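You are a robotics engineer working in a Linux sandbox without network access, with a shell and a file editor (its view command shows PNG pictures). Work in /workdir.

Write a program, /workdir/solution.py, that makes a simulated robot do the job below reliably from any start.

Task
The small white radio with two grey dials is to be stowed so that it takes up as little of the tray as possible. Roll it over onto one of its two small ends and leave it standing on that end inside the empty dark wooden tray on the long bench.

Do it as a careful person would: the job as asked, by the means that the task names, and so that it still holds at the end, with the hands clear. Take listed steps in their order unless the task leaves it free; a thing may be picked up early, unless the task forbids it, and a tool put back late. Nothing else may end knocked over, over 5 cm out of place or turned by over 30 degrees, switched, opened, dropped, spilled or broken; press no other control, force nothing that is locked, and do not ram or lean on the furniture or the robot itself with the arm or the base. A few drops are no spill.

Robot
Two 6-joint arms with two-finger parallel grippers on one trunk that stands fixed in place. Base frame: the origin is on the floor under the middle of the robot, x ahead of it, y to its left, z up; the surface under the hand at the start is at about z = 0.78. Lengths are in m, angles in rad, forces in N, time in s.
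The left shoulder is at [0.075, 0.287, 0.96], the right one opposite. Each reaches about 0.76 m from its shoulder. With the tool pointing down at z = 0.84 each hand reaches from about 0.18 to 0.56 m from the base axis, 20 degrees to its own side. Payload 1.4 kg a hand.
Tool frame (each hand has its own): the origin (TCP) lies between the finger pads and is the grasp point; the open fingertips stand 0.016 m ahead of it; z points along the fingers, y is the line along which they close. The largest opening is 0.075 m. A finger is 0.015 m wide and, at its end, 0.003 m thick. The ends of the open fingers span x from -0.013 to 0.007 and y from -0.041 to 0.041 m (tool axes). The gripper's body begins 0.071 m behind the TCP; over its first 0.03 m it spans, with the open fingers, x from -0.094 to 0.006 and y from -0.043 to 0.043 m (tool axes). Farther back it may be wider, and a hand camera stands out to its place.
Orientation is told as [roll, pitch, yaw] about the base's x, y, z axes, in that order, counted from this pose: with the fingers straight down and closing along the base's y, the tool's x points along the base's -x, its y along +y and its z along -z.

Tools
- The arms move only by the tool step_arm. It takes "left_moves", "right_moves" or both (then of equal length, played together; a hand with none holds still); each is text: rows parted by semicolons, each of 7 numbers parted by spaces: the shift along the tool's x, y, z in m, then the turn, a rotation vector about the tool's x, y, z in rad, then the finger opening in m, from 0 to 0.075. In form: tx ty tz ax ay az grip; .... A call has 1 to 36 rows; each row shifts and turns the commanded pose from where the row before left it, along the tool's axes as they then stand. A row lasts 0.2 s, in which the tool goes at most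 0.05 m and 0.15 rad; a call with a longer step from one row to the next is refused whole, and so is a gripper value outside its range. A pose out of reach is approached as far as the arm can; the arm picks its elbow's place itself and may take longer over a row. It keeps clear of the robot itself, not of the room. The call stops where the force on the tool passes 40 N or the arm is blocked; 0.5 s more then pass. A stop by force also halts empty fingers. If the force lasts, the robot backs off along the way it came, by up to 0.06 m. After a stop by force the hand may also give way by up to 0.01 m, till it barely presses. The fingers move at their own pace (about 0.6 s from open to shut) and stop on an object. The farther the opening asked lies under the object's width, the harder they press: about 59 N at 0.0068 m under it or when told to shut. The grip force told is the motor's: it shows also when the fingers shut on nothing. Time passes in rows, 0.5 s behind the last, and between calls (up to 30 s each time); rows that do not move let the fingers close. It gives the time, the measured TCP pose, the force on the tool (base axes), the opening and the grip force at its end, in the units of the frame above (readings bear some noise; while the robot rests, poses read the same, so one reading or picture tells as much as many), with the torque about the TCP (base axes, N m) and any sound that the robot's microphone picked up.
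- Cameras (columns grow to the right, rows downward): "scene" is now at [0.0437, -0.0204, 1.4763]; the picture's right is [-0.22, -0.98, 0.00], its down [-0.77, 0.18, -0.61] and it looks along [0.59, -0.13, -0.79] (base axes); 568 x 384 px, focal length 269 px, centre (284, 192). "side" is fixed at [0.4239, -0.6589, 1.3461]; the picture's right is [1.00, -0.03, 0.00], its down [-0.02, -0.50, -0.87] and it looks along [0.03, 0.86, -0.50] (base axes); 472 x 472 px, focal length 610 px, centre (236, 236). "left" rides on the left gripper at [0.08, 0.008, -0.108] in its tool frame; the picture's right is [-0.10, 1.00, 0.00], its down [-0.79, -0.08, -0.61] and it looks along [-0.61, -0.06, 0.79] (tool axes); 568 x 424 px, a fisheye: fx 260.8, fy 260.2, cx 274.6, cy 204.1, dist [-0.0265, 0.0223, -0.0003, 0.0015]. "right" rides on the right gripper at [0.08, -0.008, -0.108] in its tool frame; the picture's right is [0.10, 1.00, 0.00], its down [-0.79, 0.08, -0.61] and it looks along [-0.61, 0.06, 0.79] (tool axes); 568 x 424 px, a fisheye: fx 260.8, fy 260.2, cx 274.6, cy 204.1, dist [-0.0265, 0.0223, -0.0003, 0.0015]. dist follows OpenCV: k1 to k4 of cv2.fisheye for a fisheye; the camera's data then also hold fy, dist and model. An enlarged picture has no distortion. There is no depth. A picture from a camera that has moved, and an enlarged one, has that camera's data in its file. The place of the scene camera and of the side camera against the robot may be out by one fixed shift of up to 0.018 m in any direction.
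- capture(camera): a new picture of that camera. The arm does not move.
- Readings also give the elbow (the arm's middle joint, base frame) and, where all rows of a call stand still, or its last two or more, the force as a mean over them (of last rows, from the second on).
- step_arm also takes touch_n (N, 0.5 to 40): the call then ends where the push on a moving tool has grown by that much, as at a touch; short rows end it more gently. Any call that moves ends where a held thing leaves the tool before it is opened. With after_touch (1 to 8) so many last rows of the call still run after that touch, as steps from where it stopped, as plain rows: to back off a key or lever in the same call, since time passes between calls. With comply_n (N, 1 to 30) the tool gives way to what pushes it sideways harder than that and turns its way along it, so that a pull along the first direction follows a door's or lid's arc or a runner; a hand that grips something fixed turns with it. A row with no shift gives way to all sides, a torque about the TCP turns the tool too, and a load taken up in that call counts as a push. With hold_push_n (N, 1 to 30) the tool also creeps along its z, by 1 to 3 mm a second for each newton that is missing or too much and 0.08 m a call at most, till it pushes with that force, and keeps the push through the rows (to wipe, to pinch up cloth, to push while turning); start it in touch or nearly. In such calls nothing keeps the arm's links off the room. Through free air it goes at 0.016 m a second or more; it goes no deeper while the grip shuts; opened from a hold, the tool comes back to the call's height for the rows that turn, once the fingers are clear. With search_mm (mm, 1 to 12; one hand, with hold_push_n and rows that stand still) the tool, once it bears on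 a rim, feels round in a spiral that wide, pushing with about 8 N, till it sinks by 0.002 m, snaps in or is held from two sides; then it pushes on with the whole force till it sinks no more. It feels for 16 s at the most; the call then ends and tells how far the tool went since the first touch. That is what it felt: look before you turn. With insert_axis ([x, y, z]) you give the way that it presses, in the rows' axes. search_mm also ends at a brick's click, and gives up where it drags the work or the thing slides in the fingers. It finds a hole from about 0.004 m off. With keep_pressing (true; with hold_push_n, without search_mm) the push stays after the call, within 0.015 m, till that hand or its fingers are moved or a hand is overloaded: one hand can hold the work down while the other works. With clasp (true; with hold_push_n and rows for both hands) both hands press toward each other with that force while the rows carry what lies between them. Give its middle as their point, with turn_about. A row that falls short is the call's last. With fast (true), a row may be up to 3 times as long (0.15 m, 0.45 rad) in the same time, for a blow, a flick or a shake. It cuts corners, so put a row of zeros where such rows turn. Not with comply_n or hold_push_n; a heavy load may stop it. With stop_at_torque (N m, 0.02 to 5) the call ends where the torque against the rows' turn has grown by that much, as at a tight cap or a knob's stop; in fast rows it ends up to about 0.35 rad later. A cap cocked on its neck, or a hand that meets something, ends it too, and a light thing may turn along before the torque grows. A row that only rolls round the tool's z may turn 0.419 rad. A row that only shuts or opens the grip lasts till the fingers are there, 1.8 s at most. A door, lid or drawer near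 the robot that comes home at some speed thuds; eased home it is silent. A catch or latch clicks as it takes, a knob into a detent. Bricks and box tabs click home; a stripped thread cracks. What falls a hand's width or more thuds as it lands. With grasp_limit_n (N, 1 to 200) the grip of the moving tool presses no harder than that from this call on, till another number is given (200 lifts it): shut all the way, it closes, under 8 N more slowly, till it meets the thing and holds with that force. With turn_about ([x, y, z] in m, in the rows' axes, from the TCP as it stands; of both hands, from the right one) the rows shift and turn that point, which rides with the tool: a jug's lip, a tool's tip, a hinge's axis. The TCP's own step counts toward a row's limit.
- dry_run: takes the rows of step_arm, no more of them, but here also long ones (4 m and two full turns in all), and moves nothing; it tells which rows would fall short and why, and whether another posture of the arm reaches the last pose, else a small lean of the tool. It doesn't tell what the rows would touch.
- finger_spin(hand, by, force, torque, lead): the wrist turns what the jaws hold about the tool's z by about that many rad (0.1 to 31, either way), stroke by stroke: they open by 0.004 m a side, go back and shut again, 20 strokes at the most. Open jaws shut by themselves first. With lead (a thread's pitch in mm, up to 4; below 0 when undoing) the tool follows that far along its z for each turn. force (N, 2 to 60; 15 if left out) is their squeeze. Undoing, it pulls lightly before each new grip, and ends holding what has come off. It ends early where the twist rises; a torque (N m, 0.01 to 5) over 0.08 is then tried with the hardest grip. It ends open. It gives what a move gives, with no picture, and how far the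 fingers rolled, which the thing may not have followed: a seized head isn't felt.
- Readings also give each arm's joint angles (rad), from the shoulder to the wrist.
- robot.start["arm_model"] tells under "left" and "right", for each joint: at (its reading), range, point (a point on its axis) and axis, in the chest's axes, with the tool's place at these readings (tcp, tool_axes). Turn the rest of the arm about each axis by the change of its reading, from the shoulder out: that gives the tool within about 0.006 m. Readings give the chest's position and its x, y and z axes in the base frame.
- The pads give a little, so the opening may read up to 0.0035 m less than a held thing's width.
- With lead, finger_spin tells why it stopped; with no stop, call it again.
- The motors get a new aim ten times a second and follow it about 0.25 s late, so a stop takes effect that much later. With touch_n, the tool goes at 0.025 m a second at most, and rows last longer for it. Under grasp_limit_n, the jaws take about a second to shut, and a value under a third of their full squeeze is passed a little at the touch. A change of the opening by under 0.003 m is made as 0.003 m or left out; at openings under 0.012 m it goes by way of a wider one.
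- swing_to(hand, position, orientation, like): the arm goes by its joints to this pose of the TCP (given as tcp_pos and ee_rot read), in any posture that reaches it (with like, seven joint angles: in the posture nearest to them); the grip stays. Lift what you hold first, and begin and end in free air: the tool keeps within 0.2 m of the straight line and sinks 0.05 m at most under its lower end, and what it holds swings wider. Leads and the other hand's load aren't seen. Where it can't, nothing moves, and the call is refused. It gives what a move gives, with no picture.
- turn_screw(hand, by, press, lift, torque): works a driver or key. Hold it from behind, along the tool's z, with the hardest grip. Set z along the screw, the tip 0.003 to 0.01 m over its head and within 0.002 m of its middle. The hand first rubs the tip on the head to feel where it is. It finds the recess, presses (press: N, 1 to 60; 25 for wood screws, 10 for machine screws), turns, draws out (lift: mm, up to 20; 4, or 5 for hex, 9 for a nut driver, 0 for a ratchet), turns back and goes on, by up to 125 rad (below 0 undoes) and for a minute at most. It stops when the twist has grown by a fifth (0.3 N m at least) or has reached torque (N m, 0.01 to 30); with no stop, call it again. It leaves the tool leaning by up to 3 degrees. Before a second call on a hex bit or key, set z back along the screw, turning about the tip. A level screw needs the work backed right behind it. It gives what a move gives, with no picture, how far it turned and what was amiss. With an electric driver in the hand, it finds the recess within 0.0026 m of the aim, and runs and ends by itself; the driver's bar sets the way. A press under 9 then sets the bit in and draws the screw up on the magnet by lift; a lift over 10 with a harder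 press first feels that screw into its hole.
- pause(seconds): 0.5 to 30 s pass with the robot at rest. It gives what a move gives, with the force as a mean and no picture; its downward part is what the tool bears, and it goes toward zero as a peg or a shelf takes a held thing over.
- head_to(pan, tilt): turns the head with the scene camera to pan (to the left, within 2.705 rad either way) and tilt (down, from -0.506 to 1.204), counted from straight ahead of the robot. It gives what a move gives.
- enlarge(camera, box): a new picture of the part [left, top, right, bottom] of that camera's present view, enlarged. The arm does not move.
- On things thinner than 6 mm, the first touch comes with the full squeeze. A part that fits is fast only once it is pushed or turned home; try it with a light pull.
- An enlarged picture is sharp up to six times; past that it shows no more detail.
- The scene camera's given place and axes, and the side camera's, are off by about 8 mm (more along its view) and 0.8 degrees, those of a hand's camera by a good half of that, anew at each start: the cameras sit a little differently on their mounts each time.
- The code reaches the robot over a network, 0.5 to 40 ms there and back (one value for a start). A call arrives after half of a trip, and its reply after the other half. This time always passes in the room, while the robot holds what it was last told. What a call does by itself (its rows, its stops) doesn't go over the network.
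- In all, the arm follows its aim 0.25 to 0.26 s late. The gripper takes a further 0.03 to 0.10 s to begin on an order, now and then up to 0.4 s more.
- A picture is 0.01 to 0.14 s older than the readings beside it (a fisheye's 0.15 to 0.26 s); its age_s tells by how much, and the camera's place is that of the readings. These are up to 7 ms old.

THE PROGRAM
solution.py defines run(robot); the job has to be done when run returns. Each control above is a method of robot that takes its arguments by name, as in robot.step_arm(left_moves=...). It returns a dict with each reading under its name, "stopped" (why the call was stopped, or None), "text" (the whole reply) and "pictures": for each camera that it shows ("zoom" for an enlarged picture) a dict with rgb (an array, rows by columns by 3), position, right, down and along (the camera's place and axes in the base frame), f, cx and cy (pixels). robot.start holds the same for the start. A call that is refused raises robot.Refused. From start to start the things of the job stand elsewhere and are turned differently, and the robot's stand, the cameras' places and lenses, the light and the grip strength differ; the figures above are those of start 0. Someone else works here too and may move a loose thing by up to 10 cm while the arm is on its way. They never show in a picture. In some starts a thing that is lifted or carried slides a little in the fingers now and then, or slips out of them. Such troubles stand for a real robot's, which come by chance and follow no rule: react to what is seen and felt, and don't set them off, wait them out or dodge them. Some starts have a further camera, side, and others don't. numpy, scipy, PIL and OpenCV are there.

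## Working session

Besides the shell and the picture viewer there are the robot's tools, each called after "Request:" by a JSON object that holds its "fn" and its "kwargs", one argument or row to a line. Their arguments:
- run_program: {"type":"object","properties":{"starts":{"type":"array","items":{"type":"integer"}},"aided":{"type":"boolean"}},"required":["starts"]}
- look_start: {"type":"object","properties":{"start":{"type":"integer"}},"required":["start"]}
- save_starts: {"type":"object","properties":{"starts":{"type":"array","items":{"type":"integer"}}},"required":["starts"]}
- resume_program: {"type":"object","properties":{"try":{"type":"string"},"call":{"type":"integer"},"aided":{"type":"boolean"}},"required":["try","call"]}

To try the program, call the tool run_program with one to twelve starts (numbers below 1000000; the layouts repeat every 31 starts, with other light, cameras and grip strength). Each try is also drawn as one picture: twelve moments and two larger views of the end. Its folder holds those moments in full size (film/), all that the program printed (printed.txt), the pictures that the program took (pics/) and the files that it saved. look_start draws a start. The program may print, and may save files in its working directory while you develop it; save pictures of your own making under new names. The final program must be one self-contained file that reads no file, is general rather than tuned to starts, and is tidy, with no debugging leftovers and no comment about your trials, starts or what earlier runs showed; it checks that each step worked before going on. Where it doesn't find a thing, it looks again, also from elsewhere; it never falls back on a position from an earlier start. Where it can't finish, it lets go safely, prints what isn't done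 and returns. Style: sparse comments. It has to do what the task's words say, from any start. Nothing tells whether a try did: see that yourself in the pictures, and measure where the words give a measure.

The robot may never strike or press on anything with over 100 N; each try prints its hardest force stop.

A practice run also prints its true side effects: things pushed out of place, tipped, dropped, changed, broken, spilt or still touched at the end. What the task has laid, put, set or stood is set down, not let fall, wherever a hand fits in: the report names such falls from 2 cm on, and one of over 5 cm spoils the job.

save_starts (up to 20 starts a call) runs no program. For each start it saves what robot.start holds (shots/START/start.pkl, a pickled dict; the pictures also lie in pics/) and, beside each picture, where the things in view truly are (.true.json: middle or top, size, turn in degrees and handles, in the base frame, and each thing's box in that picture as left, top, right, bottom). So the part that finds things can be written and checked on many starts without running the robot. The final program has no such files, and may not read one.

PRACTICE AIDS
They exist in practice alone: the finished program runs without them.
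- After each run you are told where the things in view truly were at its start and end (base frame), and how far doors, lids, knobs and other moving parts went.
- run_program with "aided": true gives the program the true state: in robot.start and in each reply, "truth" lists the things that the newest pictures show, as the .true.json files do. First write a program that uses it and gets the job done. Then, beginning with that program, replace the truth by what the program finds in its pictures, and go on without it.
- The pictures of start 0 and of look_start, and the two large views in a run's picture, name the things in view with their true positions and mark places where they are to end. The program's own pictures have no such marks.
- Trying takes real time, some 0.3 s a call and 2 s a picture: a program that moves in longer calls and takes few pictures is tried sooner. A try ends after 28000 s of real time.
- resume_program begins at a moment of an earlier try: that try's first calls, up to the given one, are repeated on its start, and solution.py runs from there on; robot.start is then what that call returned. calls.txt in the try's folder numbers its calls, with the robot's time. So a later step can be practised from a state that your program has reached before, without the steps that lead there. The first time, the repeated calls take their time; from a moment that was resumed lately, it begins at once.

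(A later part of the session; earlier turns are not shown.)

```bash
cd /workdir && sed -n 1,460p solution.py
```

```text
"""Roll the white radio onto one of its small ends and stand it inside the wooden tray."""
import itertools
from collections import namedtuple

import cv2
import numpy as np
from scipy import ndimage
from scipy.spatial.transform import Rotation

BENCH = 0.78
UP = np.array([0.0, 0.0, 1.0])

# Rounded boxes. The radio's x runs along it, its y across its faces, its z toward the dials.
Shape = namedtuple("Shape", "half radius")
RADIO = Shape(np.array([0.075, 0.030, 0.035]), 0.018)
TRAY = Shape(np.array([0.125, 0.135, 0.0275]), 0.004)
DIAL_TOPS = np.array([[-0.033, -0.003, 0.052], [0.033, -0.003, 0.052]])
DIAL_RADIUS = 0.011
RADIO_WEIGHT = 5.0
TRAY_WALL = 0.010
TRAY_FLOOR = 0.004
WOOD = np.array([168.0, 125.0, 77.0])

OPEN = 0.075
FINGERTIP = 0.016
TOOL_DOWN = np.diag([-1.0, 1.0, -1.0])
WRIST_IN_TOOL = np.array([-0.044, 0.0, -0.1663])


class Setback(Exception):
    """A step did not work out."""


# ---------------------------------------------------------------- poses

def pose(rotation=None, position=(0, 0, 0)):
    result = np.eye(4)
    if rotation is not None:
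        result[:3, :3] = rotation
    result[:3, 3] = position
    return result


def turn(vector):
    return Rotation.from_rotvec(vector).as_matrix()


def turn_between(a, b):
    """The smallest rotation that takes direction a to direction b."""
    axis = np.cross(a, b)
    length = np.linalg.norm(axis)
    return turn(axis / max(length, 1e-9) * np.arctan2(length, a @ b))


def shifted(poses, offset):
    result = np.array(poses)
    result[..., :3, 3] += offset
    return result


def transform(poses, points):
    return points @ np.swapaxes(poses[..., :3, :3], -1, -2) + poses[..., None, :3, 3]


def local(frame, points):
    return (points - frame[:3, 3]) @ frame[:3, :3]


def difference(a, b):
    """Shift and rotation vector that lead from pose a to pose b, in a's axes."""
    step = np.linalg.inv(a) @ b
    return step[:3, 3], Rotation.from_matrix(step[:3, :3]).as_rotvec()


def gap(a, b):
    return tuple(np.linalg.norm(part) for part in difference(a, b))


def unit(vectors):
    return vectors / np.maximum(np.linalg.norm(vectors, axis=-1, keepdims=True), 1e-12)


def lattice(extent, pitch, heights=(0.0,)):
    line = np.arange(-extent, extent + pitch / 2, pitch)
    return np.array(list(itertools.product(line, line, heights)))


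def box_distance(points, half, radius=0.0):
    excess = np.abs(points) - (half - radius)
    outside = np.linalg.norm(np.maximum(excess, 0), axis=-1)
    return outside + np.minimum(excess.max(axis=-1), 0) - radius


# ---------------------------------------------------------------- arm

class Kinematics:
    """Closed-form kinematics of one arm; joint vectors leave out the robot's fixed third entry."""
    MOVING = [0, 1, 3, 4, 5, 6]
    STIFFNESS = np.array([80.0, 80.0, 80.0, 10.0, 10.0, 10.0])
    FRICTION = np.array([0.0035, 0.010, 0.006, 0.005, 0.006, 0.004])
    UPRIGHT = np.array([0, 0, 1, 1, 1, 0]) * np.pi / 2

    def __init__(self, model, chest):
        self.axes = unit(np.array(model["axis"])[self.MOVING])
        self.points = np.array(model["point"])[self.MOVING] + chest
        self.at = np.array(model["at"])[self.MOVING]
        self.limits = np.array(model["range"])[self.MOVING]
        self.tool = pose(Rotation.from_matrix(np.array(model["tool_axes"]).T).as_matrix(),
                         np.array(model["tcp"]) + chest)
        moves = self._moves(self.UPRIGHT)
        points = np.array([transform(m, p[None])[0] for m, p in zip(moves, self.points)])
        axes = np.array([m[:3, :3] @ a for m, a in zip(moves, self.axes)])
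        wrist = transform(moves[-1] @ self.tool, WRIST_IN_TOOL[None])[0]
        self.signs = np.sign([axes[0, 2], axes[4, 0], -axes[5, 2]])
        self.base = np.append(points[0, :2], points[1, 2])
        self.shoulder = points[1, 0] - points[0, 0]
        self.upper = points[2, 2] - points[1, 2]
        forearm = points[3] - points[2]
        self.fore, self.crook = np.hypot(forearm[0], forearm[2]), np.arctan2(forearm[2], forearm[0])
        self.drop = points[3, 2] - wrist[2]

    def _moves(self, joints):
        moves, total = [], np.eye(4)
        for axis, point, change in zip(self.axes, self.points, np.clip(joints, *self.limits.T) - self.at):
            rotation = turn(axis * change)
            total = total @ pose(rotation, point - rotation @ point)
            moves.append(total)
        return moves

    def forward(self, joints):
        return self._moves(joints)[-1] @ self.tool

    def inverse(self, tools):
        """Joint angles for tool poses, their margin to the limits (rad), and the wrist motors' places."""
        x, z = tools[..., :3, 0], tools[..., :3, 2]
        wrist = transform(tools, WRIST_IN_TOOL[None])[..., 0, :]
        radial = unit((wrist - self.base) * [1, 1, 0])
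        pitch = np.arctan2(-(z * radial).sum(-1), -z[..., 2])
        sideways = np.arcsin(np.clip((z * np.cross(UP, radial)).sum(-1), -1, 1))
        cos, sin = np.cos(pitch)[..., None], np.sin(pitch)[..., None]
        ahead = cos * radial - sin * UP
        roll = np.arctan2(-(x * np.cross(z, ahead)).sum(-1), -(x * ahead).sum(-1))
        knuckle = wrist + self.drop * (sin * radial + cos * UP)
        out = ((knuckle - self.base) * radial).sum(-1) - self.shoulder
        height = knuckle[..., 2] - self.base[2]
        cos_bend = (out ** 2 + height ** 2 - self.upper ** 2 - self.fore ** 2) / (2 * self.upper * self.fore)
        bend = np.arccos(np.clip(cos_bend, -1, 1))
        lean = np.arctan2(out, height) - np.arctan2(self.fore * np.sin(bend), self.upper + self.fore * np.cos(bend))
        elbow = bend + self.crook
        joints = np.stack([self.signs[0] * np.arctan2(radial[..., 1], radial[..., 0]), lean, elbow,
                           pitch - lean - elbow + np.pi, self.signs[1] * sideways + np.pi / 2,
                           self.signs[2] * roll], axis=-1)
        margin = np.minimum(joints - self.limits[:, 0], self.limits[:, 1] - joints).min(-1)
        margin = np.minimum(margin, 4 * (0.95 - cos_bend))
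        return joints, margin, np.stack([knuckle, wrist + 0.065 * ahead], axis=-2)

    def sag(self, joints, load):
        """How far each joint gives way under a weight (N) in the fingers."""
        moves = self._moves(joints)
        held = (moves[-1] @ self.tool @ [0, 0, 0.015, 1])[:3]
        levers = [m[:3, :3] @ axis @ np.cross(UP, held - transform(m, point[None])[0])
                  for m, axis, point in zip(moves, self.axes, self.points)]
        return load * np.array(levers) / self.STIFFNESS

    def eased(self, tools, margin=0.12):
        """The tool poses, each tipped outward about its TCP as far as it takes to be well within reach."""
        tips = np.arange(0, 0.5, 0.02).reshape(-1, *[1] * (tools.ndim - 2))
        spins = tips[..., None] * np.cross(unit((tools[..., :3, 3] - self.base) * [1, 1, 0]), UP)
        options = np.array([tools] * len(tips))
        options[..., :3, :3] = turn(spins.reshape(-1, 3)).reshape(*spins.shape, 3) @ tools[..., :3, :3]
        best = np.argmax(np.minimum(self.inverse(options)[1], margin) - 0.4 * tips, axis=0)
        return np.take_along_axis(options, best[None, ..., None, None], axis=0)[0]

    def heading(self, tool):
        return self.signs[0] * self.inverse(tool)[0][0]

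    def retracted(self, heading):
        """A pose close to the shoulder, high above everything on the bench."""
        rotation = turn(heading * UP)
        return pose(rotation @ TOOL_DOWN, rotation @ [0.24, 0, 1.01] + self.base * [1, 1, 0])

    def path(self, *waypoints):
        """Tool poses that lead through the waypoints, evenly spaced in the joints."""
        joints = self.inverse(np.array(waypoints))[0]
        poses = []
        for a, b in zip(joints, joints[1:]):
            probe = [self.forward(q) for q in np.linspace(a, b, 5)]
            steps = np.array([gap(p, q) for p, q in zip(probe, probe[1:])]) / [0.032, 0.11]
            count = max(1, int(np.ceil(max(4 * steps.max(), np.abs(b - a).max() / 0.1))))
            poses += [self.forward(q) for q in np.linspace(a, b, count + 1)[1:]]
        return np.array(poses)


# ---------------------------------------------------------------- planning

def hand_spheres():
    """Spheres (x, y, z, radius) in the tool frame that cover the open hand and its camera."""
    edges = [((0.004, 0.040, 0.014, 0.003), (0.0, 0.053, -0.060, 0.010)),
             ((-0.008, 0.040, 0.014, 0.003), (-0.084, 0.052, -0.058, 0.009))]
    finger = [tuple(sphere) for tip, root in edges for sphere in np.linspace(tip, root, 6)]
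    finger.append((-0.045, 0.054, -0.058, 0.010))
    body = [(x, y, -0.086, 0.015) for x in (-0.007, -0.032, -0.057, -0.082) for y in (0.0, 0.03)]
    rest = [(-0.044, 0, -0.125, 0.033), (-0.044, 0, -0.17, 0.035), (0.088, 0, -0.118, 0.026),
            (0.055, 0, -0.122, 0.012), (0.02, 0, -0.125, 0.012)]
    mirrored = [(x, -y, z, r) for x, y, z, r in finger + body if y]
    return np.array(finger + body + rest + mirrored)


HAND = hand_spheres()
FINGERS = np.abs(HAND[:, 1]) > 0.035
PADS = np.array(list(itertools.product((-0.013, 0.007), (-OPEN / 2, OPEN / 2), (FINGERTIP, 0.0, -0.02, -0.04))))
CAMERA = np.array([[0.08, 0.0, -0.108]])
RADIO_CORNERS = np.array(list(itertools.product((-1, 1), repeat=3))) * RADIO.half
RADIO_EXTENT = np.vstack([RADIO_CORNERS, *(DIAL_TOPS + [0, side * DIAL_RADIUS, 0] for side in (-1, 1))])
RADIO_BELTS = np.vstack([RADIO_CORNERS * [length, 1, 1] for length in (0.2, 0.6)] + [RADIO_EXTENT])
MOUNT = (np.array([0.0, 0.0, 0.45]), np.array([0.15, 0.45, 0.45]))
RIM = BENCH + 2 * TRAY.half[2]
CARRY_HEIGHT = RIM + 0.045
HOVER = 0.03
STANDOFF = 0.085
STEPS_BACK = (0.02, 0.04, 0.06, STANDOFF)
AMPLE = 0.3

# `grip` is the tool's pose in the radio's frame, `goal` the pose in which the radio is to be left.
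Plan = namedtuple("Plan", "side grip goal ease score")


def dial_distance(points):
    """Distance of points, given in the radio's frame, from the nearer dial."""
    radial = np.hypot(np.abs(points[..., 0]) - DIAL_TOPS[1, 0], points[..., 1] - DIAL_TOPS[1, 1]) - DIAL_RADIUS
    axial = np.abs(points[..., 2] - DIAL_TOPS[1, 2] + 0.01) - 0.01
    return np.hypot(np.maximum(radial, 0), np.maximum(axial, 0)) + np.minimum(np.maximum(radial, axial), 0)


def radio_distance(points, rounding=0.0):
    return np.minimum(box_distance(points, RADIO.half, rounding), dial_distance(points))


def inside_tray(tray, points):
    """How far points lie inside the tray's walls, seen from above."""
    return -box_distance(local(tray, points)[..., :2], TRAY.half[:2] - TRAY_WALL)


def wall_distance(tray, points):
    above = local(tray, points)[..., 2] - TRAY.half[2]
    beside = np.abs(inside_tray(tray, points) + TRAY_WALL / 2) - TRAY_WALL / 2
    return np.hypot(np.maximum(above, 0), np.maximum(beside, 0)) + np.minimum(np.maximum(above, beside), 0)


def underside(radios):
    return transform(radios, RADIO_EXTENT)[..., 2].min(-1)


def top_axis(radio):
    """Index and sign of the radio's own axis that points up."""
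    index = int(np.argmax(np.abs(radio[2, :3])))
    return index, np.sign(radio[2, index])


def levelled(thing):
    index, sign = top_axis(thing)
    return pose(turn_between(sign * thing[:3, index], UP) @ thing[:3, :3], thing[:3, 3])


def backed_off(tools, distance=STANDOFF):
    return shifted(tools, -distance * tools[..., :3, 2])


def raised(arm, tools, grip):
    """The tool poses, moved up as far as it takes for the hand and the radio in it to pass over the tray."""
    for _ in range(2):
        hand = (transform(tools, HAND[:, :3])[..., 2] - HAND[:, 3]).min(-1)
        lowest = np.minimum(underside(tools @ np.linalg.inv(grip)), hand)
        tools = arm.eased(shifted(tools, np.maximum(CARRY_HEIGHT - lowest, 0)[..., None] * UP))
    return tools


def straddles(grips):
    """Whether the open hand, at these poses in the radio's frame, touches neither body nor dials."""
    spheres = transform(grips, HAND[:, :3])
    body, dials = box_distance(spheres, RADIO.half) - HAND[:, 3], dial_distance(spheres) - HAND[:, 3]
    return np.all((body > np.where(FINGERS, 0.001, 0.012)) & (dials > np.where(FINGERS, 0.004, 0.014)), axis=-1)


def centred(tools, radio):
    """The tool poses, each moved across to where both open fingers keep farthest from the radio."""
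    options = np.array([shifted(tools, step * tools[:, :3, 1]) for step in np.linspace(-0.008, 0.008, 33)])
    room = box_distance(local(radio, transform(options, PADS)), *RADIO).min(-1)
    return options[np.argmax(room, axis=0), np.arange(len(tools))]


def squared(grip):
    """The grip once the shut fingers have brought the radio into line between them."""
    closing = np.round(grip[:3, 1])
    return pose(turn_between(grip[:3, 1], closing) @ grip[:3, :3], grip[:3, 3] * (1 - np.abs(closing)))


class Room:
    """Tray and radio on the bench. `clutter` tells for points how likely something else stands there."""

    def __init__(self, tray, radio, clutter):
        self.tray, self.radio, self.clutter = tray, radio, clutter

    def floor(self, points):
        return BENCH + TRAY_FLOOR * (inside_tray(self.tray, points) > 0)

    def distance(self, points):
        return np.min([wall_distance(self.tray, points), box_distance(points - MOUNT[0], MOUNT[1]),
                       points[..., 2] - self.floor(points)], axis=0)

    def ease(self, arm, tools):
        """1 where the arm has ample room in its joints and around the hand, 0 or less where it has none."""
        _, margin, motors = arm.inverse(tools)
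        hand = (self.distance(transform(tools, HAND[:, :3])) - HAND[:, 3]).min(-1)
        clearance = np.minimum(hand, self.distance(motors).min(-1) - 0.045)
        return np.minimum(np.minimum(margin / 0.2, (clearance - 0.005) / 0.02), 1)

    def clearance(self, arm, tools):
        """The distance of the empty hand and the wrist from the radio and everything else."""
        points = np.concatenate([transform(tools, HAND[:, :3]), arm.inverse(tools)[2]], axis=-2)
        distance = np.minimum(self.distance(points), radio_distance(local(self.radio, points)))
        return (distance - [*HAND[:, 3], 0.045, 0.045]).min(-1)

    def route(self, arm, start, end):
        """A path for the empty hand, bent up and toward the shoulder to keep well off radio and tray."""
        path = arm.path(start, end)
        along = np.arange(1, len(path) + 1)[:, None] / len(path)
        arch = np.minimum(1, 3 * np.minimum(along, 1 - along))
        inward = unit((arm.base - path[:, :3, 3]) * [1, 1, 0])

        def bent(size):
            return arm.eased(shifted(path, arch * (size[0] * UP + size[1] * inward)), margin=0.0)

        def cost(size):
            tools = bent(size)
            closeness = np.maximum(0.07 - self.clearance(arm, tools), 0) / 0.02
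            return np.sum(closeness ** 2 + (np.minimum(arm.inverse(tools)[1], 0) / 0.05) ** 2) + sum(size)

        return arm.path(start, *bent(min(itertools.product((0, 0.03, 0.06, 0.09), repeat=2), key=cost))[::-3][::-1])

    def way_over(self, arm, start, end, grip):
        """A path over the tray's rim for the loaded hand, to above its end. It rolls only as far as it must."""
        radio = np.linalg.inv(grip)
        turning = np.concatenate([start[None], arm.path(start, raised(arm, end, grip))])
        centres = (turning @ radio)[:, :3, 3] - arm.base
        headings = np.arctan2(centres[:, 1], centres[:, 0])
        turning[:, :3, :3] = turn(np.outer(headings[-1] - headings, UP)) @ turning[:, :3, :3]
        turning = raised(arm, shifted(turning, (end @ radio - turning @ radio)[:, :3, 3]), grip)
        first = max(np.flatnonzero(self.ease(arm, turning[:-1]) < AMPLE) + 1, default=0)
        return raised(arm, arm.path(start, turning[first]), grip)

    def way_round(self, arm, start, end, grip):
        """A path that rolls the radio about its middle, down at the end's height as far as the walls allow."""
        radio = np.linalg.inv(grip)
        tools = np.concatenate([start[None], arm.path(start, end)])
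        radios = tools @ radio
        offsets = np.linspace(radios[0, :3, 3], radios[-1, :3, 3], len(tools)) - radios[:, :3, 3]
        offsets[:, 2] = underside(radios[-1]) - underside(radios)
        lifts = np.arange(0, 0.1, 0.005)
        options = arm.eased(np.array([shifted(tools, offsets + lift * UP) for lift in lifts]), margin=0.04)
        walls = wall_distance(self.tray, transform(options @ radio, RADIO_BELTS)).min(-1) - 0.028
        hands = self.distance(transform(options, HAND[:, :3])) - HAND[:, 3] - 0.02
        motors = self.distance(arm.inverse(options)[2]) - 0.06
        room = np.minimum(walls, np.concatenate([hands, motors], axis=-1).min(-1))
        needed = (lifts[:, None] * (room < min(room[0, -1], 0) - 0.001)).max(0)
        needed[0] = -offsets[0, 2]
        steps = np.arange(len(tools))
        heights = np.maximum((needed - 0.012 * np.abs(steps[:, None] - steps)).max(1), 0)
        tools = arm.eased(shifted(tools, offsets + heights[:, None] * UP), margin=0.04)
        return arm.path(start, *tools[2:-1:2], end)


def hooking(grasp, radio, side):
    """Poses that lead the fingers past sides with little room to spare.

    The hand is canted, lays the lower finger against its side of the radio and then straightens as it goes in."""
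    index, sign = top_axis(radio)
    up, across = sign * radio[:3, index], side * grasp[:3, 1]
    tips = backed_off(grasp, -FINGERTIP)
    steepness = -grasp[:3, 2] @ up
    tips = backed_off(tips, (RADIO.half[index] + 0.002 - (tips - radio)[:3, 3] @ up) / steepness)
    canted = pose(turn(0.25 * np.cross(up, across)) @ tips[:3, :3], tips[:3, 3])
    return backed_off(np.array([shifted(canted, 0.009 * across + 0.025 * up), shifted(canted, 0.009 * across),
                                shifted(canted, -0.007 * across),
                                shifted(backed_off(tips, -0.012 / steepness), -0.006 * across)]), FINGERTIP)


def grips(radio, shallow=0.0):
    """Tool poses in the radio's frame that keep off the dials, each with the end to go on top and a merit."""
    index, sign = top_axis(radio)
    axes = np.eye(3)
    closing = axes[2] if index == 1 else axes[1]
    if index == 0:
        sides = [(sign, face * axes[2], np.radians(np.arange(20, 91, 10))) for face in (-1, 1)]
    else:
        sides = [(end, sign * axes[index], np.radians(np.arange(0, 76, 5))) for end in (-1, 1)]
    for end, near, leans in sides:
        for lean, flip, offset in itertools.product(leans, (-1, 1), (0.0, 0.01, 0.02, 0.03, 0.04)):
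            z = -np.cos(lean) * near - np.sin(lean) * end * axes[0]
            y = flip * closing
            grip = pose(np.column_stack([np.cross(y, z), y, z]), end * offset * axes[0] + (0.004 + shallow) * near)
            if straddles(np.array([backed_off(grip, distance) for distance in (0, 0.02, 0.04)])).all():
                yield grip, end, -4 * offset - 150 * offset ** 2 - 30 * shallow


def standing_goals(room, end):
    """Poses of the radio on its end inside the tray, with a merit for lying near the middle."""
    upright = turn_between(np.array([end, 0.0, 0.0]), UP)
    offsets = lattice(0.05, 0.025, [TRAY_FLOOR + RADIO.half[0] - TRAY.half[2]])
    turns = [turn(yaw * UP) @ upright for yaw in np.radians(np.arange(0, 360, 10))]
    goals = [pose(rotation, place) for place in transform(room.tray, offsets) for rotation in turns]
    return np.array(goals), np.repeat(-4 * np.linalg.norm(offsets[:, :2], axis=1), len(turns))


def slanted(goals, grip, slant):
    """The goals, tipped onto an edge so that the hand comes in more steeply."""
    tipped = goals @ pose(turn(slant * unit(np.cross(goals[0, 2, :3], grip[:3, 2]))))
    return shifted(tipped, (underside(goals) - underside(tipped))[:, None] * UP)


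def grasp_rating(arm, room, radios, grip):
    """The ease of gripping radios so, and a merit for a free view and for keeping away from clutter."""
    grasps = radios @ grip
    nearest = arm.eased(grasps)
    tools = arm.eased(np.array([backed_off(nearest, step) for step in (0, *STEPS_BACK)]))
    tipped = np.linalg.norm(tools[0] - grasps, axis=(-2, -1)) / np.sqrt(2)
    ease = np.minimum(room.ease(arm, tools).min(0), 1 - tipped / 0.3)
    sight = np.linspace(transform(grasps, CAMERA)[..., 0, :], radios[..., :3, 3], 20)
    blocked = wall_distance(room.tray, sight).min(0) < 0.005
    crowded = room.clutter(transform(grasps, HAND[:, :3])).mean(-1)
    return ease * straddles(np.linalg.inv(radios) @ tools[:3]).all(0), -0.3 * blocked - crowded


def way_out(grip, up):
    """Poses in the radio's frame that draw the open hand off it, and upward where body and dials leave room."""
    for slope in (0.8, 0.4, 0.0):
        way = np.array([shifted(backed_off(grip, step), slope * step * up) for step in STEPS_BACK])
        if straddles(way).all():
            break
    return way


def place_ease(arm, room, goals, grip):
    """The ease of setting the radio down at these goals and of leaving it there."""
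    up = goals[..., 2, :3].reshape(-1, 3)[0]
    tools = [grip, shifted(grip, HOVER * up), *way_out(grip, up)]
    return room.ease(arm, np.array([goals @ tool for tool in tools])).min(0)


def best_goal(side, arm, room, grip, goals, merits, cap=1.0):
    """The plan with the goal that suits this grip best, or None. Ease counts up to `cap`."""
    reachable = arm.inverse(goals @ grip)[1] > 0
    if not reachable.any():
        return None
    goals, merits = goals[reachable], merits[reachable]
    eases = place_ease(arm, room, goals, grip)
    scores = np.minimum(eases, cap) + 0.2 * eases + merits
    best = np.argmax(np.where(eases > 0, scores, -np.inf))
    return Plan(side, grip, goals[best], min(eases[best], cap), scores[best]) if eases[best] > 0 else None
```

```bash
cd /workdir && sed -n 460,900p solution.py
```

```text
def plans(arms, room, goals_for, shallow=0.0):
    """For each grip and arm that can take the radio, the best of the goals for the end that is gripped."""
    for grip, end, grip_merit in grips(room.radio, shallow):
        for side, arm in arms.items():
            ease, merit = grasp_rating(arm, room, room.radio, grip)
            plan = ease > 0 and best_goal(side, arm, room, grip, *goals_for[end], cap=ease)
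            if plan:
                camera_on_top = (plan.goal @ grip)[2, 0] > 0
                yield plan._replace(score=plan.score + 0.2 * ease + merit + grip_merit + 0.4 * camera_on_top)


def handy_places(arms, room, standing):
    """Free places on the bench, rated by how easily the radio could be stood in the tray from there."""
    lying = levelled(room.radio)
    spots = lattice(0.28, 0.04) + [0.45, 0.0, BENCH + lying[2, 3] - underside(lying)]
    turns = [turn(yaw * UP) @ lying[:3, :3] for yaw in np.radians(np.arange(0, 360, 20))]
    places = np.array([pose(rotation, spot) for spot in spots if 0.3 < spot[0] < 0.6 for rotation in turns])
    around = transform(places, np.vstack([RADIO_CORNERS * 1.2, RADIO_CORNERS * [0.4, 1.4, 1.4]]))
    around[..., 2] = BENCH
    places = places[(inside_tray(room.tray, around).max(-1) < -0.04) & (room.clutter(around).max(-1) < 0.5)]
    merits = np.full(len(places), -np.inf)
    for grip, end, grip_merit in grips(lying):
        for side, arm in arms.items():
            reachable = arm.inverse(places @ grip)[1] > 0.15
            finish = reachable.any() and end * grip[0, 0] > 0 and best_goal(side, arm, room, grip, *standing[end])
            if finish:
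                ease, merit = grasp_rating(arm, room, places[reachable], grip)
                merit += np.where(np.minimum(ease, finish.ease) > AMPLE, np.minimum(ease, finish.ease), -np.inf)
                merits[reachable] = np.maximum(merits[reachable], merit + grip_merit)
    merits -= 2 * np.linalg.norm(places[:, :3, 3] - lying[:3, 3], axis=1)
    return places[np.isfinite(merits)], merits[np.isfinite(merits)]


def choose_plan(arms, room, failed_grasps):
    """Straight into the tray where that is easy, else first to a handier place on the bench."""
    def merit(plan):
        repeats = sum(np.all(np.less(gap(room.radio @ plan.grip, grasp), (0.025, 0.2))) for grasp in failed_grasps)
        return plan.ease > AMPLE, plan.score - 0.1 * repeats ** 2

    standing = {end: standing_goals(room, end) for end in (-1, 1)}
    options = list(plans(arms, room, standing))
    if not any(plan.ease > AMPLE for plan in options):
        handy = handy_places(arms, room, standing)
        for shallow in (0.0, 0.012):
            options += plans(arms, room, {-1: handy, 1: handy}, shallow)
    if not options:
        raise Setback("neither hand can get a grip on the radio where it lies")
    return max(options, key=merit)


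# ---------------------------------------------------------------- seeing

def ramp(values, low, high):
    return np.clip((values - low) / (high - low), 0, 1)


def materials(rgb):
    """How much each pixel looks like each material; the bench's wood sets white balance and exposure."""
    logs = np.log(rgb + 3)
    red, green, blue = logs.transpose(2, 0, 1)
    bench = (red - blue > 0.6) & (red - green < 0.46 * (red - blue)) & (green > np.log(60))
    usual = np.log(WOOD)
    red, green, blue = (logs - (np.median(logs[bench], axis=0) - usual if bench.sum() > 500 else 0)).transpose(2, 0, 1)
    warmth, light = red - blue, green - usual[1]
    redness = (red - green) / np.maximum(warmth, 0.2)
    neutral = ramp(warmth, 0.55, 0.35)
    pale = neutral * ramp(light, -0.7, -0.3)
    tray = ramp(warmth, 0.15, 0.35) * ramp(redness, 0.44, 0.52) * ramp(light, -0.2, -0.5) * ramp(light, -2.6, -2.1)
    return {"light": light, "neutral": neutral, "pale": pale, "white": neutral * ramp(light, -0.1, 0.25),
            "wood": (1 - neutral) * ramp(redness, 0.54, 0.46), "tray": tray,
            "finger": ramp(light, -0.2, -0.6) * ramp(red - green, 0.3, 0.15)}


class View:
    """A picture with its camera. Each cover gives the distance of points from a thing that hides others."""

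    def __init__(self, picture, *covers, correction=(0, 0, 0)):
        axes = np.column_stack([picture["right"], picture["down"], picture["along"]])
        self.correction = correction
        self.pose = pose(Rotation.from_matrix(axes).as_matrix(), np.add(picture["position"], correction))
        self.eye = self.pose[:3, 3]
        self.focal = np.array([picture["f"], picture.get("fy", picture["f"])])
        self.centre = np.array([picture["cx"], picture["cy"]]) - 0.5
        self.fisheye = picture["dist"] if picture.get("model") == "fisheye" else None
        self.rgb = cv2.GaussianBlur(picture["rgb"].astype(np.float32), (0, 0), 0.8)
        self.size = np.array(self.rgb.shape[1::-1])
        self.maps = materials(self.rgb)
        self.covers = list(covers)

    def project(self, points):
        rays = local(self.pose, points)
        across = np.maximum(np.linalg.norm(rays[..., :2], axis=-1, keepdims=True), 1e-9)
        theta = np.minimum(np.arctan2(across, rays[..., 2:]), 1.5)
        if self.fisheye is None:
            spread = np.tan(theta)
        else:
            spread = theta * np.polyval([*self.fisheye[::-1], 1], theta ** 2)
        return self.centre + self.focal * rays[..., :2] / across * spread

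    def in_frame(self, pixels):
        lit = self.fisheye is None or np.linalg.norm(pixels - self.centre, axis=-1) < 1.1 * self.focal[0]
        return ((pixels > 2) & (pixels < self.size - 3)).all(-1) & lit

    def in_sight(self, points, *covers):
        rays = points[:, None] + np.arange(0.004, 0.36, 0.005)[:, None] * unit(self.eye - points)[:, None]
        before_eye = (self.eye - rays) @ self.pose[:3, 2] < 0
        seen = self.in_frame(self.project(points))
        for distance in (*self.covers, *covers):
            seen &= ~((distance(rays) < -0.001) & before_eye).any(-1)
        return seen

    def sample(self, image, pixels):
        flat = pixels.reshape(-1, 2).T[::-1]
        return ndimage.map_coordinates(image, flat, order=1).reshape(pixels.shape[:-1])

    def likeness(self, material, points):
        return self.sample(self.maps[material], self.project(points))


def radio_cover(radio, margin=0.0):
    return lambda points: radio_distance(local(radio, points), RADIO.radius) - margin


def tray_cover(tray):
    return lambda points: wall_distance(tray, points) - 0.003


def rounded_box(shape):
    grid = np.array([p for p in itertools.product(range(6), repeat=3) if sum(p) == 5], float)
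    octant = shape.half - shape.radius + shape.radius * unit(np.sin(grid * np.pi / 10))
    return np.vstack([octant * signs for signs in itertools.product((-1, 1), repeat=3)])


def dial(top):
    angles = np.linspace(0, 2 * np.pi, 24, endpoint=False)
    ring = top + DIAL_RADIUS * np.column_stack([np.cos(angles), np.sin(angles), 0 * angles])
    return np.vstack([ring, ring - (top[2] - RADIO.half[2]) * UP])


# A model is a list of convex parts; `brightness` tells if a part is lighter or darker than what is around it.
Part = namedtuple("Part", "points material brightness samples")
RADIO_MODEL = [Part(rounded_box(RADIO), "pale", 1, 100), *(Part(dial(top), "neutral", -1, 24) for top in DIAL_TOPS)]
FINGER_WEDGE = np.array([[-3, 37.5, 16], [-3, 40.5, 16], [-18, 37.5, 1], [0, 47, -12]]) / 1000
FINGER_MODEL = [Part(FINGER_WEDGE * [1, side, 1], "finger", -1, 60) for side in (-1, 1)]
TRAY_MODEL = [Part(rounded_box(TRAY), "tray", 0, 160)]

# Per part, `seen` is the share of its outline that is in sight and `found` the share that lies on an edge.
Sighting = namedtuple("Sighting", "pose seen found")


def outline(part, thing, eye):
    """Points on a part's outline as seen from the eye, and the outward normals there (base frame)."""
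    points = transform(thing, part.points)
    rays = points - eye
    sight = unit(unit(rays).mean(0))
    flat = rays @ turn_between(UP, sight)
    hull = cv2.convexHull((flat[:, :2] / np.maximum(flat[:, 2:], 1e-3)).astype(np.float32), returnPoints=False)
    loop = points[np.append(hull, hull[0])]
    lengths = np.cumsum([0, *np.linalg.norm(np.diff(unit(loop - eye), axis=0), axis=1)])
    places = (np.arange(part.samples) + 0.5) / part.samples * lengths[-1]
    rim = np.column_stack([np.interp(places, lengths, column) for column in loop.T])
    segment = np.searchsorted(lengths, places)
    normals = unit(np.cross(loop[segment] - loop[segment - 1], rim - eye))
    return rim, normals * np.sign(((rim - points.mean(0)) * normals).sum(-1))[:, None]


def search(view, model, poses, offsets, band):
    """Each pose, shifted to where the main part's outline matches best, with its score; the best first."""
    part = model[0]._replace(samples=48)
    found = []
    for thing in poses:
        rim, normals = outline(part, thing, view.eye)
        inner = view.likeness(part.material, rim - band * normals + offsets[:, None])
        outer = view.likeness(part.material, rim + band * normals + offsets[:, None])
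        core = view.likeness(part.material, (rim[::3] + rim.mean(0)) / 2 + offsets[:, None])
        scores = (inner * (1 - 0.7 * outer)).mean(-1) * (0.7 + 0.3 * core.mean(-1))
        found.append((scores.max(), shifted(thing, offsets[np.argmax(scores)])))
    return sorted(found, key=lambda match: -match[0])


def edges(view, part, rim, normals, reach):
    """Look along each normal for the part's edge. Gives direction, distance (px), strength and px per m."""
    pixels = view.project(rim)
    stretch = (view.project(rim + 0.001 * normals) - pixels) / 0.001
    directions, scale = unit(stretch), np.median(np.linalg.norm(stretch, axis=-1))
    span = int(max(3, reach * scale))
    steps = np.arange(-span - 4, span + 5)
    lines = pixels[:, None] + steps[:, None] * directions[:, None]

    def either_side(material):
        values = ndimage.uniform_filter1d(view.sample(view.maps[material], lines), 3, axis=1)
        return values[:, 1:-7], values[:, 7:-1]

    inner_light, outer_light = either_side("light")
    inside, outside = either_side(part.material)
    contrast = ramp(part.brightness * (inner_light - outer_light), 0.1, 0.35)
    outside = np.maximum(1 - outside, contrast)
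    colours = np.stack([view.sample(channel, lines) for channel in view.rgb.transpose(2, 0, 1)], axis=-1)
    slope = np.linalg.norm(np.gradient(colours, axis=1), axis=-1)
    before, middle, after = slope[:, 3:-5], slope[:, 4:-4], slope[:, 5:-3]
    peaks = (middle >= before) & (middle > after)
    strength = inside * outside * peaks * middle / (middle + 3) * view.in_frame(lines[:, 4:-4])
    best = np.arange(len(rim)), np.argmax(strength * (1 - 0.4 * (steps[4:-4] / span) ** 2), axis=1)
    fraction = 0.5 * (after - before)[best] / np.maximum((2 * middle - before - after)[best], 1e-6)
    distance = steps[4:-4][best[1]] + np.clip(fraction, -0.5, 0.5)
    return directions, distance, ramp(strength[best], 0.1, 0.5), scale


def fit(view, model, guess, spread, start=None, reach=0.012):
    """Fit a pose to the edges in a view. `spread` says how far it may shift and turn along its own axes."""
    thing = guess if start is None else start
    prior = np.diag(1 / np.array(spread) ** 2)
    nudges = np.array([pose(turn(n[3:]), n[:3]) for n in np.eye(6) * 1e-4])
    for reach in np.geomspace(reach, 0.002, 8):
        own = [radio_cover(thing)] if model is RADIO_MODEL else []
        seen, found, terms = np.zeros(len(model)), np.zeros(len(model)), []
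        for index, part in enumerate(model):
            rim, normals = outline(part, thing, view.eye)
            visible = view.in_sight(rim, *own)
            if visible.sum() < 4:
                continue
            rim, normals = rim[visible], normals[visible]
            directions, distance, strength, scale = edges(view, part, rim, normals, reach)
            moved = view.project(transform(thing @ nudges, local(thing, rim))) - view.project(rim)
            terms.append(((moved * directions).sum(-1).T / 1e-4, distance, strength,
                          np.full(len(rim), max(1.0, 0.3 * reach * scale))))
            seen[index] = visible.mean()
            found[index] = np.sum(strength * (np.abs(distance) < max(1.5, 0.0012 * scale))) / part.samples
        if not terms:
            break
        rows, misses, weights, tolerances = map(np.concatenate, zip(*terms))
        away, step = np.concatenate(difference(guess, thing)), np.zeros(6)
        for _ in range(5):
            trust = weights / (1 + ((misses - rows @ step) / tolerances) ** 2) / (2 * tolerances) ** 2
            step = np.linalg.solve(rows.T * trust @ rows + prior, rows.T * trust @ misses - prior @ away)
        thing = thing @ pose(turn(step[3:]), step[:3])
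    return Sighting(thing, seen, found)


def seeds(view, material, height, size, count):
    """Places over the bench where a patch of that size stands out in that material."""
    grid = np.stack(np.meshgrid(np.arange(0.18, 0.9, 0.01), np.arange(-0.7, 0.7, 0.01), height), axis=-1)[:, :, 0]
    amount = view.likeness(material, grid)
    contrast = ndimage.gaussian_filter(amount, size * 25) - ndimage.gaussian_filter(amount, size * 75)
    peaks = (contrast == ndimage.maximum_filter(contrast, 7)) & (contrast > 0.1)
    return grid[peaks][np.argsort(-contrast[peaks])[:count]]


def spun(thing, step, full_turn=180):
    return [pose(turn(yaw * UP) @ thing[:3, :3], thing[:3, 3]) for yaw in np.radians(np.arange(0, full_turn, step))]


def resting_spread(thing, shift, tilt, yaw):
    return [shift] * 3 + [yaw if axis == top_axis(thing)[0] else tilt for axis in range(3)]


def tray_candidates(view):
    places = seeds(view, "tray", BENCH + TRAY.half[2], 0.25, 4)
    poses = [thing for place in places for thing in spun(pose(None, place), 7.5)]
    return search(view, TRAY_MODEL, poses, lattice(0.08, 0.01), 0.012)


def refine_tray(view, guess):
    """The best fit near the guess, trying both ways round for the long side."""
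    fits = []
    for yaw in (0, np.pi / 2):
        thing = search(view, TRAY_MODEL, [guess @ pose(turn(yaw * UP))], lattice(0.02, 0.005), 0.008)[0][1]
        fits.append(fit(view, TRAY_MODEL, thing, resting_spread(thing, 0.02, 0.012, 0.1), reach=0.016))
    return max(fits, key=lambda sighting: sighting.found[0])


def agreement(sighting):
    """The share of the outline that lies on an edge, less the share that is in sight but does not."""
    return 2 * sighting.found[0] - sighting.seen[0]


def tray_near(view, expected):
    """The best fit for a tray that should appear within a few centimetres of the expected pose."""
    spread = resting_spread(expected, 0.015, 0.06, 0.06)
    starts = [shifted(expected, offset) for offset in lattice(0.04, 0.02, (-0.02, 0.0, 0.02))]
    return max((fit(view, TRAY_MODEL, expected, spread, start, 0.015) for start in starts), key=agreement)


def bench_poses(view, place, up, step, full_turn=180):
    """The radio with its own direction `up` on top, at each heading, in line with that place and on the bench."""
    thing = pose(turn_between(up, UP))
    ray = (view.eye - place) / (view.eye - place)[2]
    return spun(shifted(thing, place + (BENCH - underside(thing) - place[2]) * ray), step, full_turn)


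def radio_candidates(view):
    """The best match for each white patch of about the radio's size."""
    matches = []
    for place in seeds(view, "white", BENCH + 0.05, 0.08, 8):
        poses = [thing for up in np.eye(3) for thing in bench_poses(view, place, up, 15)]
        matches.append(search(view, RADIO_MODEL, poses, lattice(0.048, 0.008), 0.007)[0])
    return sorted(matches, key=lambda match: -match[0])


def conviction(sighting):
    """How well body and dials bear a sighting out."""
    dials = np.sum(sighting.found[1:] - 0.4 * sighting.seen[1:])
    return sighting.found[0] / max(sighting.seen[0], 0.7) + 0.25 * dials


def with_dials(view, body, spread, reach):
    """The best fit of the whole radio, over the four ways in which it fills that body."""
    flips = (np.eye(3), *(turn(np.pi * axis) for axis in np.eye(3)))
    return max((fit(view, RADIO_MODEL, body @ pose(flip), spread, reach=reach) for flip in flips), key=conviction)


def flat_radio(view, place):
    """The best fit near that place for a radio that rests on an end, on a face or upright."""
    fits = []
    for up in np.eye(3):
        body = search(view, RADIO_MODEL, bench_poses(view, place, up, 7.5), lattice(0.048, 0.006), 0.005)[0][1]
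        spread = resting_spread(body, 0.02, 0.015, 0.15)
        fits.append(with_dials(view, levelled(fit(view, RADIO_MODEL[:1], body, spread).pose), spread, 0.004))
    return max(fits, key=conviction)


def leaning_radio(view, place):
    """The best fit near that place for a radio at any slant."""
    ups = [np.array([np.sin(pitch), np.cos(pitch) * np.sin(roll), np.cos(pitch) * np.cos(roll)])
           for pitch in np.radians(np.arange(0, 76, 15)) for roll in np.radians(np.arange(-60, 91, 30))]
    matches = [match for up in ups for match in
               search(view, RADIO_MODEL, bench_poses(view, place, up, 15, 360), lattice(0.024, 0.008), 0.006)[:2]]
    spread = [0.012] * 3 + [0.3] * 3
    bodies = [fit(view, RADIO_MODEL[:1], body, spread).pose for _, body in sorted(matches, key=lambda m: -m[0])[:12]]
    return max((with_dials(view, body, spread, 0.008) for body in bodies), key=conviction)


def radio_near(view, radio, expected, tolerance):
    """The best fit for a radio that should appear within the tolerance of the expected pose."""
    offsets = lattice(tolerance, tolerance / 7, np.linspace(-0.5, 0.5, 5) * tolerance)
    match = search(view, RADIO_MODEL, [expected], offsets, 0.005)[0][1]
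    starts = [expected, *(shifted(match, offset) for offset in lattice(0.012, 0.012))]
    doubt = 0.035 if gap(levelled(radio), radio)[1] < 0.01 else 0.1
    fits = [fit(view, RADIO_MODEL, radio, [0.02] * 3 + [doubt] * 3, start) for start in starts]
    return max(fits, key=lambda sighting: conviction(sighting) - 0.1 * gap(expected, sighting.pose)[0] / tolerance)


def hand_distance(points, width):
    """Roughly the distance of points, given in the tool frame, from the fingers and the gripper's body."""
    x, y, depth = points[..., 0], np.abs(points[..., 1]) - width / 2, 0.017 - points[..., 2]
    fingers = np.max([-y, y - 0.005 - 0.36 * depth, x - 0.009, -x - 0.014 - depth, -depth, depth - 0.09], axis=0)
    plate = np.max([0.083 - depth, depth - 0.105, x - 0.006, -x - 0.1, np.abs(points[..., 1]) - 0.046], axis=0)
    wrist = np.maximum(0.083 - depth, np.hypot(x + 0.04, points[..., 1]) - 0.042)
    return np.min([fingers, plate, wrist], axis=0)


# ---------------------------------------------------------------- moving

ASIDE = 0.55


def straight(start, end, stride=0.02, swing=0.08):
    shift, spin = difference(start, end)
    count = max(1, int(np.ceil(max(np.linalg.norm(shift) / stride, np.linalg.norm(spin) / swing))))
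    return np.array([start @ pose(turn(spin * t), shift * t) for t in np.arange(1, count + 1) / count])


class Hand:
    """One arm. `tool` is the pose read, `target` the pose wanted, `aim` the pose commanded to get it."""

    def __init__(self, robot, side):
        self.robot, self.side = robot, side
        self.arm = Kinematics(robot.start["arm_model"][side], np.array(robot.start["chest position"]))
        self.opening = OPEN
        self.load = 0.0
        self.trim = np.zeros(6)
        self.read(robot.start)
        self.aim = self.target = self.tool
        self.aim_known = True
        # The camera sits a little to one side on its mount; the fingers in its picture show by how much.
        view = View(robot.start["pictures"][side])
        fingers = fit(view, FINGER_MODEL, self.tool, [0.005] * 3 + [1e-4] * 3, reach=0.015)
        self.camera_slip = local(self.tool, fingers.pose[:3, 3])[1] * (fingers.found.min() > 0.25)

    def read(self, reply):
        rotation = Rotation.from_euler("xyz", reply[self.side + "_ee_rot"]).as_matrix() @ TOOL_DOWN
        self.tool = pose(rotation, reply[self.side + "_tcp_pos"])
        self.width = reply[self.side + "_gripper_width"]

    @property
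    def holding(self):
        return self.opening < OPEN and self.width > 2 * RADIO.half[1] - 0.012

    def move(self, path, load=None, trim=None):
        """Run through the poses. The aim allows for the load, and leads each joint by what friction holds back."""
        joints, margins, _ = self.arm.inverse(path)
        if margins.min() < -0.3:
            raise Setback(f"the {self.side} arm cannot reach that far")
        start = self.arm.inverse(self.target)[0]
        if len(joints) > 3:
            padded = np.vstack([start, start, joints, joints[-1], joints[-1]])
            joints = (padded[:-2] + padded[1:-1] + padded[2:]) / 3
        loads = np.linspace(self.load, self.load if load is None else load, len(joints) + 1)[1:]
        steps = joints - np.vstack([start, start, start, joints])[:len(joints)]
        trims = self.arm.FRICTION * np.tanh(steps / 0.005) if trim is None else [trim]
        aims = []
        for q, weight, extra in zip(joints, loads, trims):
            aim = self.arm.forward(q - self.arm.sag(q, weight) + extra)
            aims.extend(straight(aims[-1] if aims else self.aim, aim, 0.048, 0.145))
        self.target, self.load, self.trim = self.arm.forward(joints[-1]), loads[-1], trims[-1]
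        for first in range(0, len(aims), 36):
            self._send(aims[first:first + 36])

    def _send(self, aims):
        rows = [np.concatenate([*difference(a, b), [self.opening]]) for a, b in zip([self.aim, *aims], aims)]
        text = ";".join(" ".join(f"{value:.6f}" for value in row) for row in rows)
        try:
            reply = self.robot.step_arm(**{self.side + "_moves": text})
        except self.robot.Refused as refusal:
            self.target = self.tool
            raise Setback(f"the {self.side} arm refused to move: {refusal}") from refusal
        self.read(reply)
        self.aim = aims[-1]
        if reply["stopped"]:
            self.load, self.trim = self.load * self.holding, np.zeros(6)
            joints = self.arm.inverse(self.tool)[0]
            self.target, self.aim = self.tool, self.arm.forward(joints - self.arm.sag(joints, self.load))
            self.aim_known = False
            raise Setback(f"the {self.side} arm stopped: {reply['stopped']}")

    def go(self, target, stride=0.02, load=None):
        self.move(straight(self.target, target, stride), load)

    def go_toward(self, target, stride=0.02):
        """Go as much of the way as the arm can reach."""
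        path = self.arm.eased(straight(self.target, target, stride), margin=0.0)
        path = path[np.cumprod(self.arm.inverse(path)[1] > -0.1, dtype=bool)]
        if len(path):
            self.move(path)

    def rest(self):
        """Let the soft arm come to rest after a long move."""
        self.read(self.robot.pause(seconds=1.5))
```

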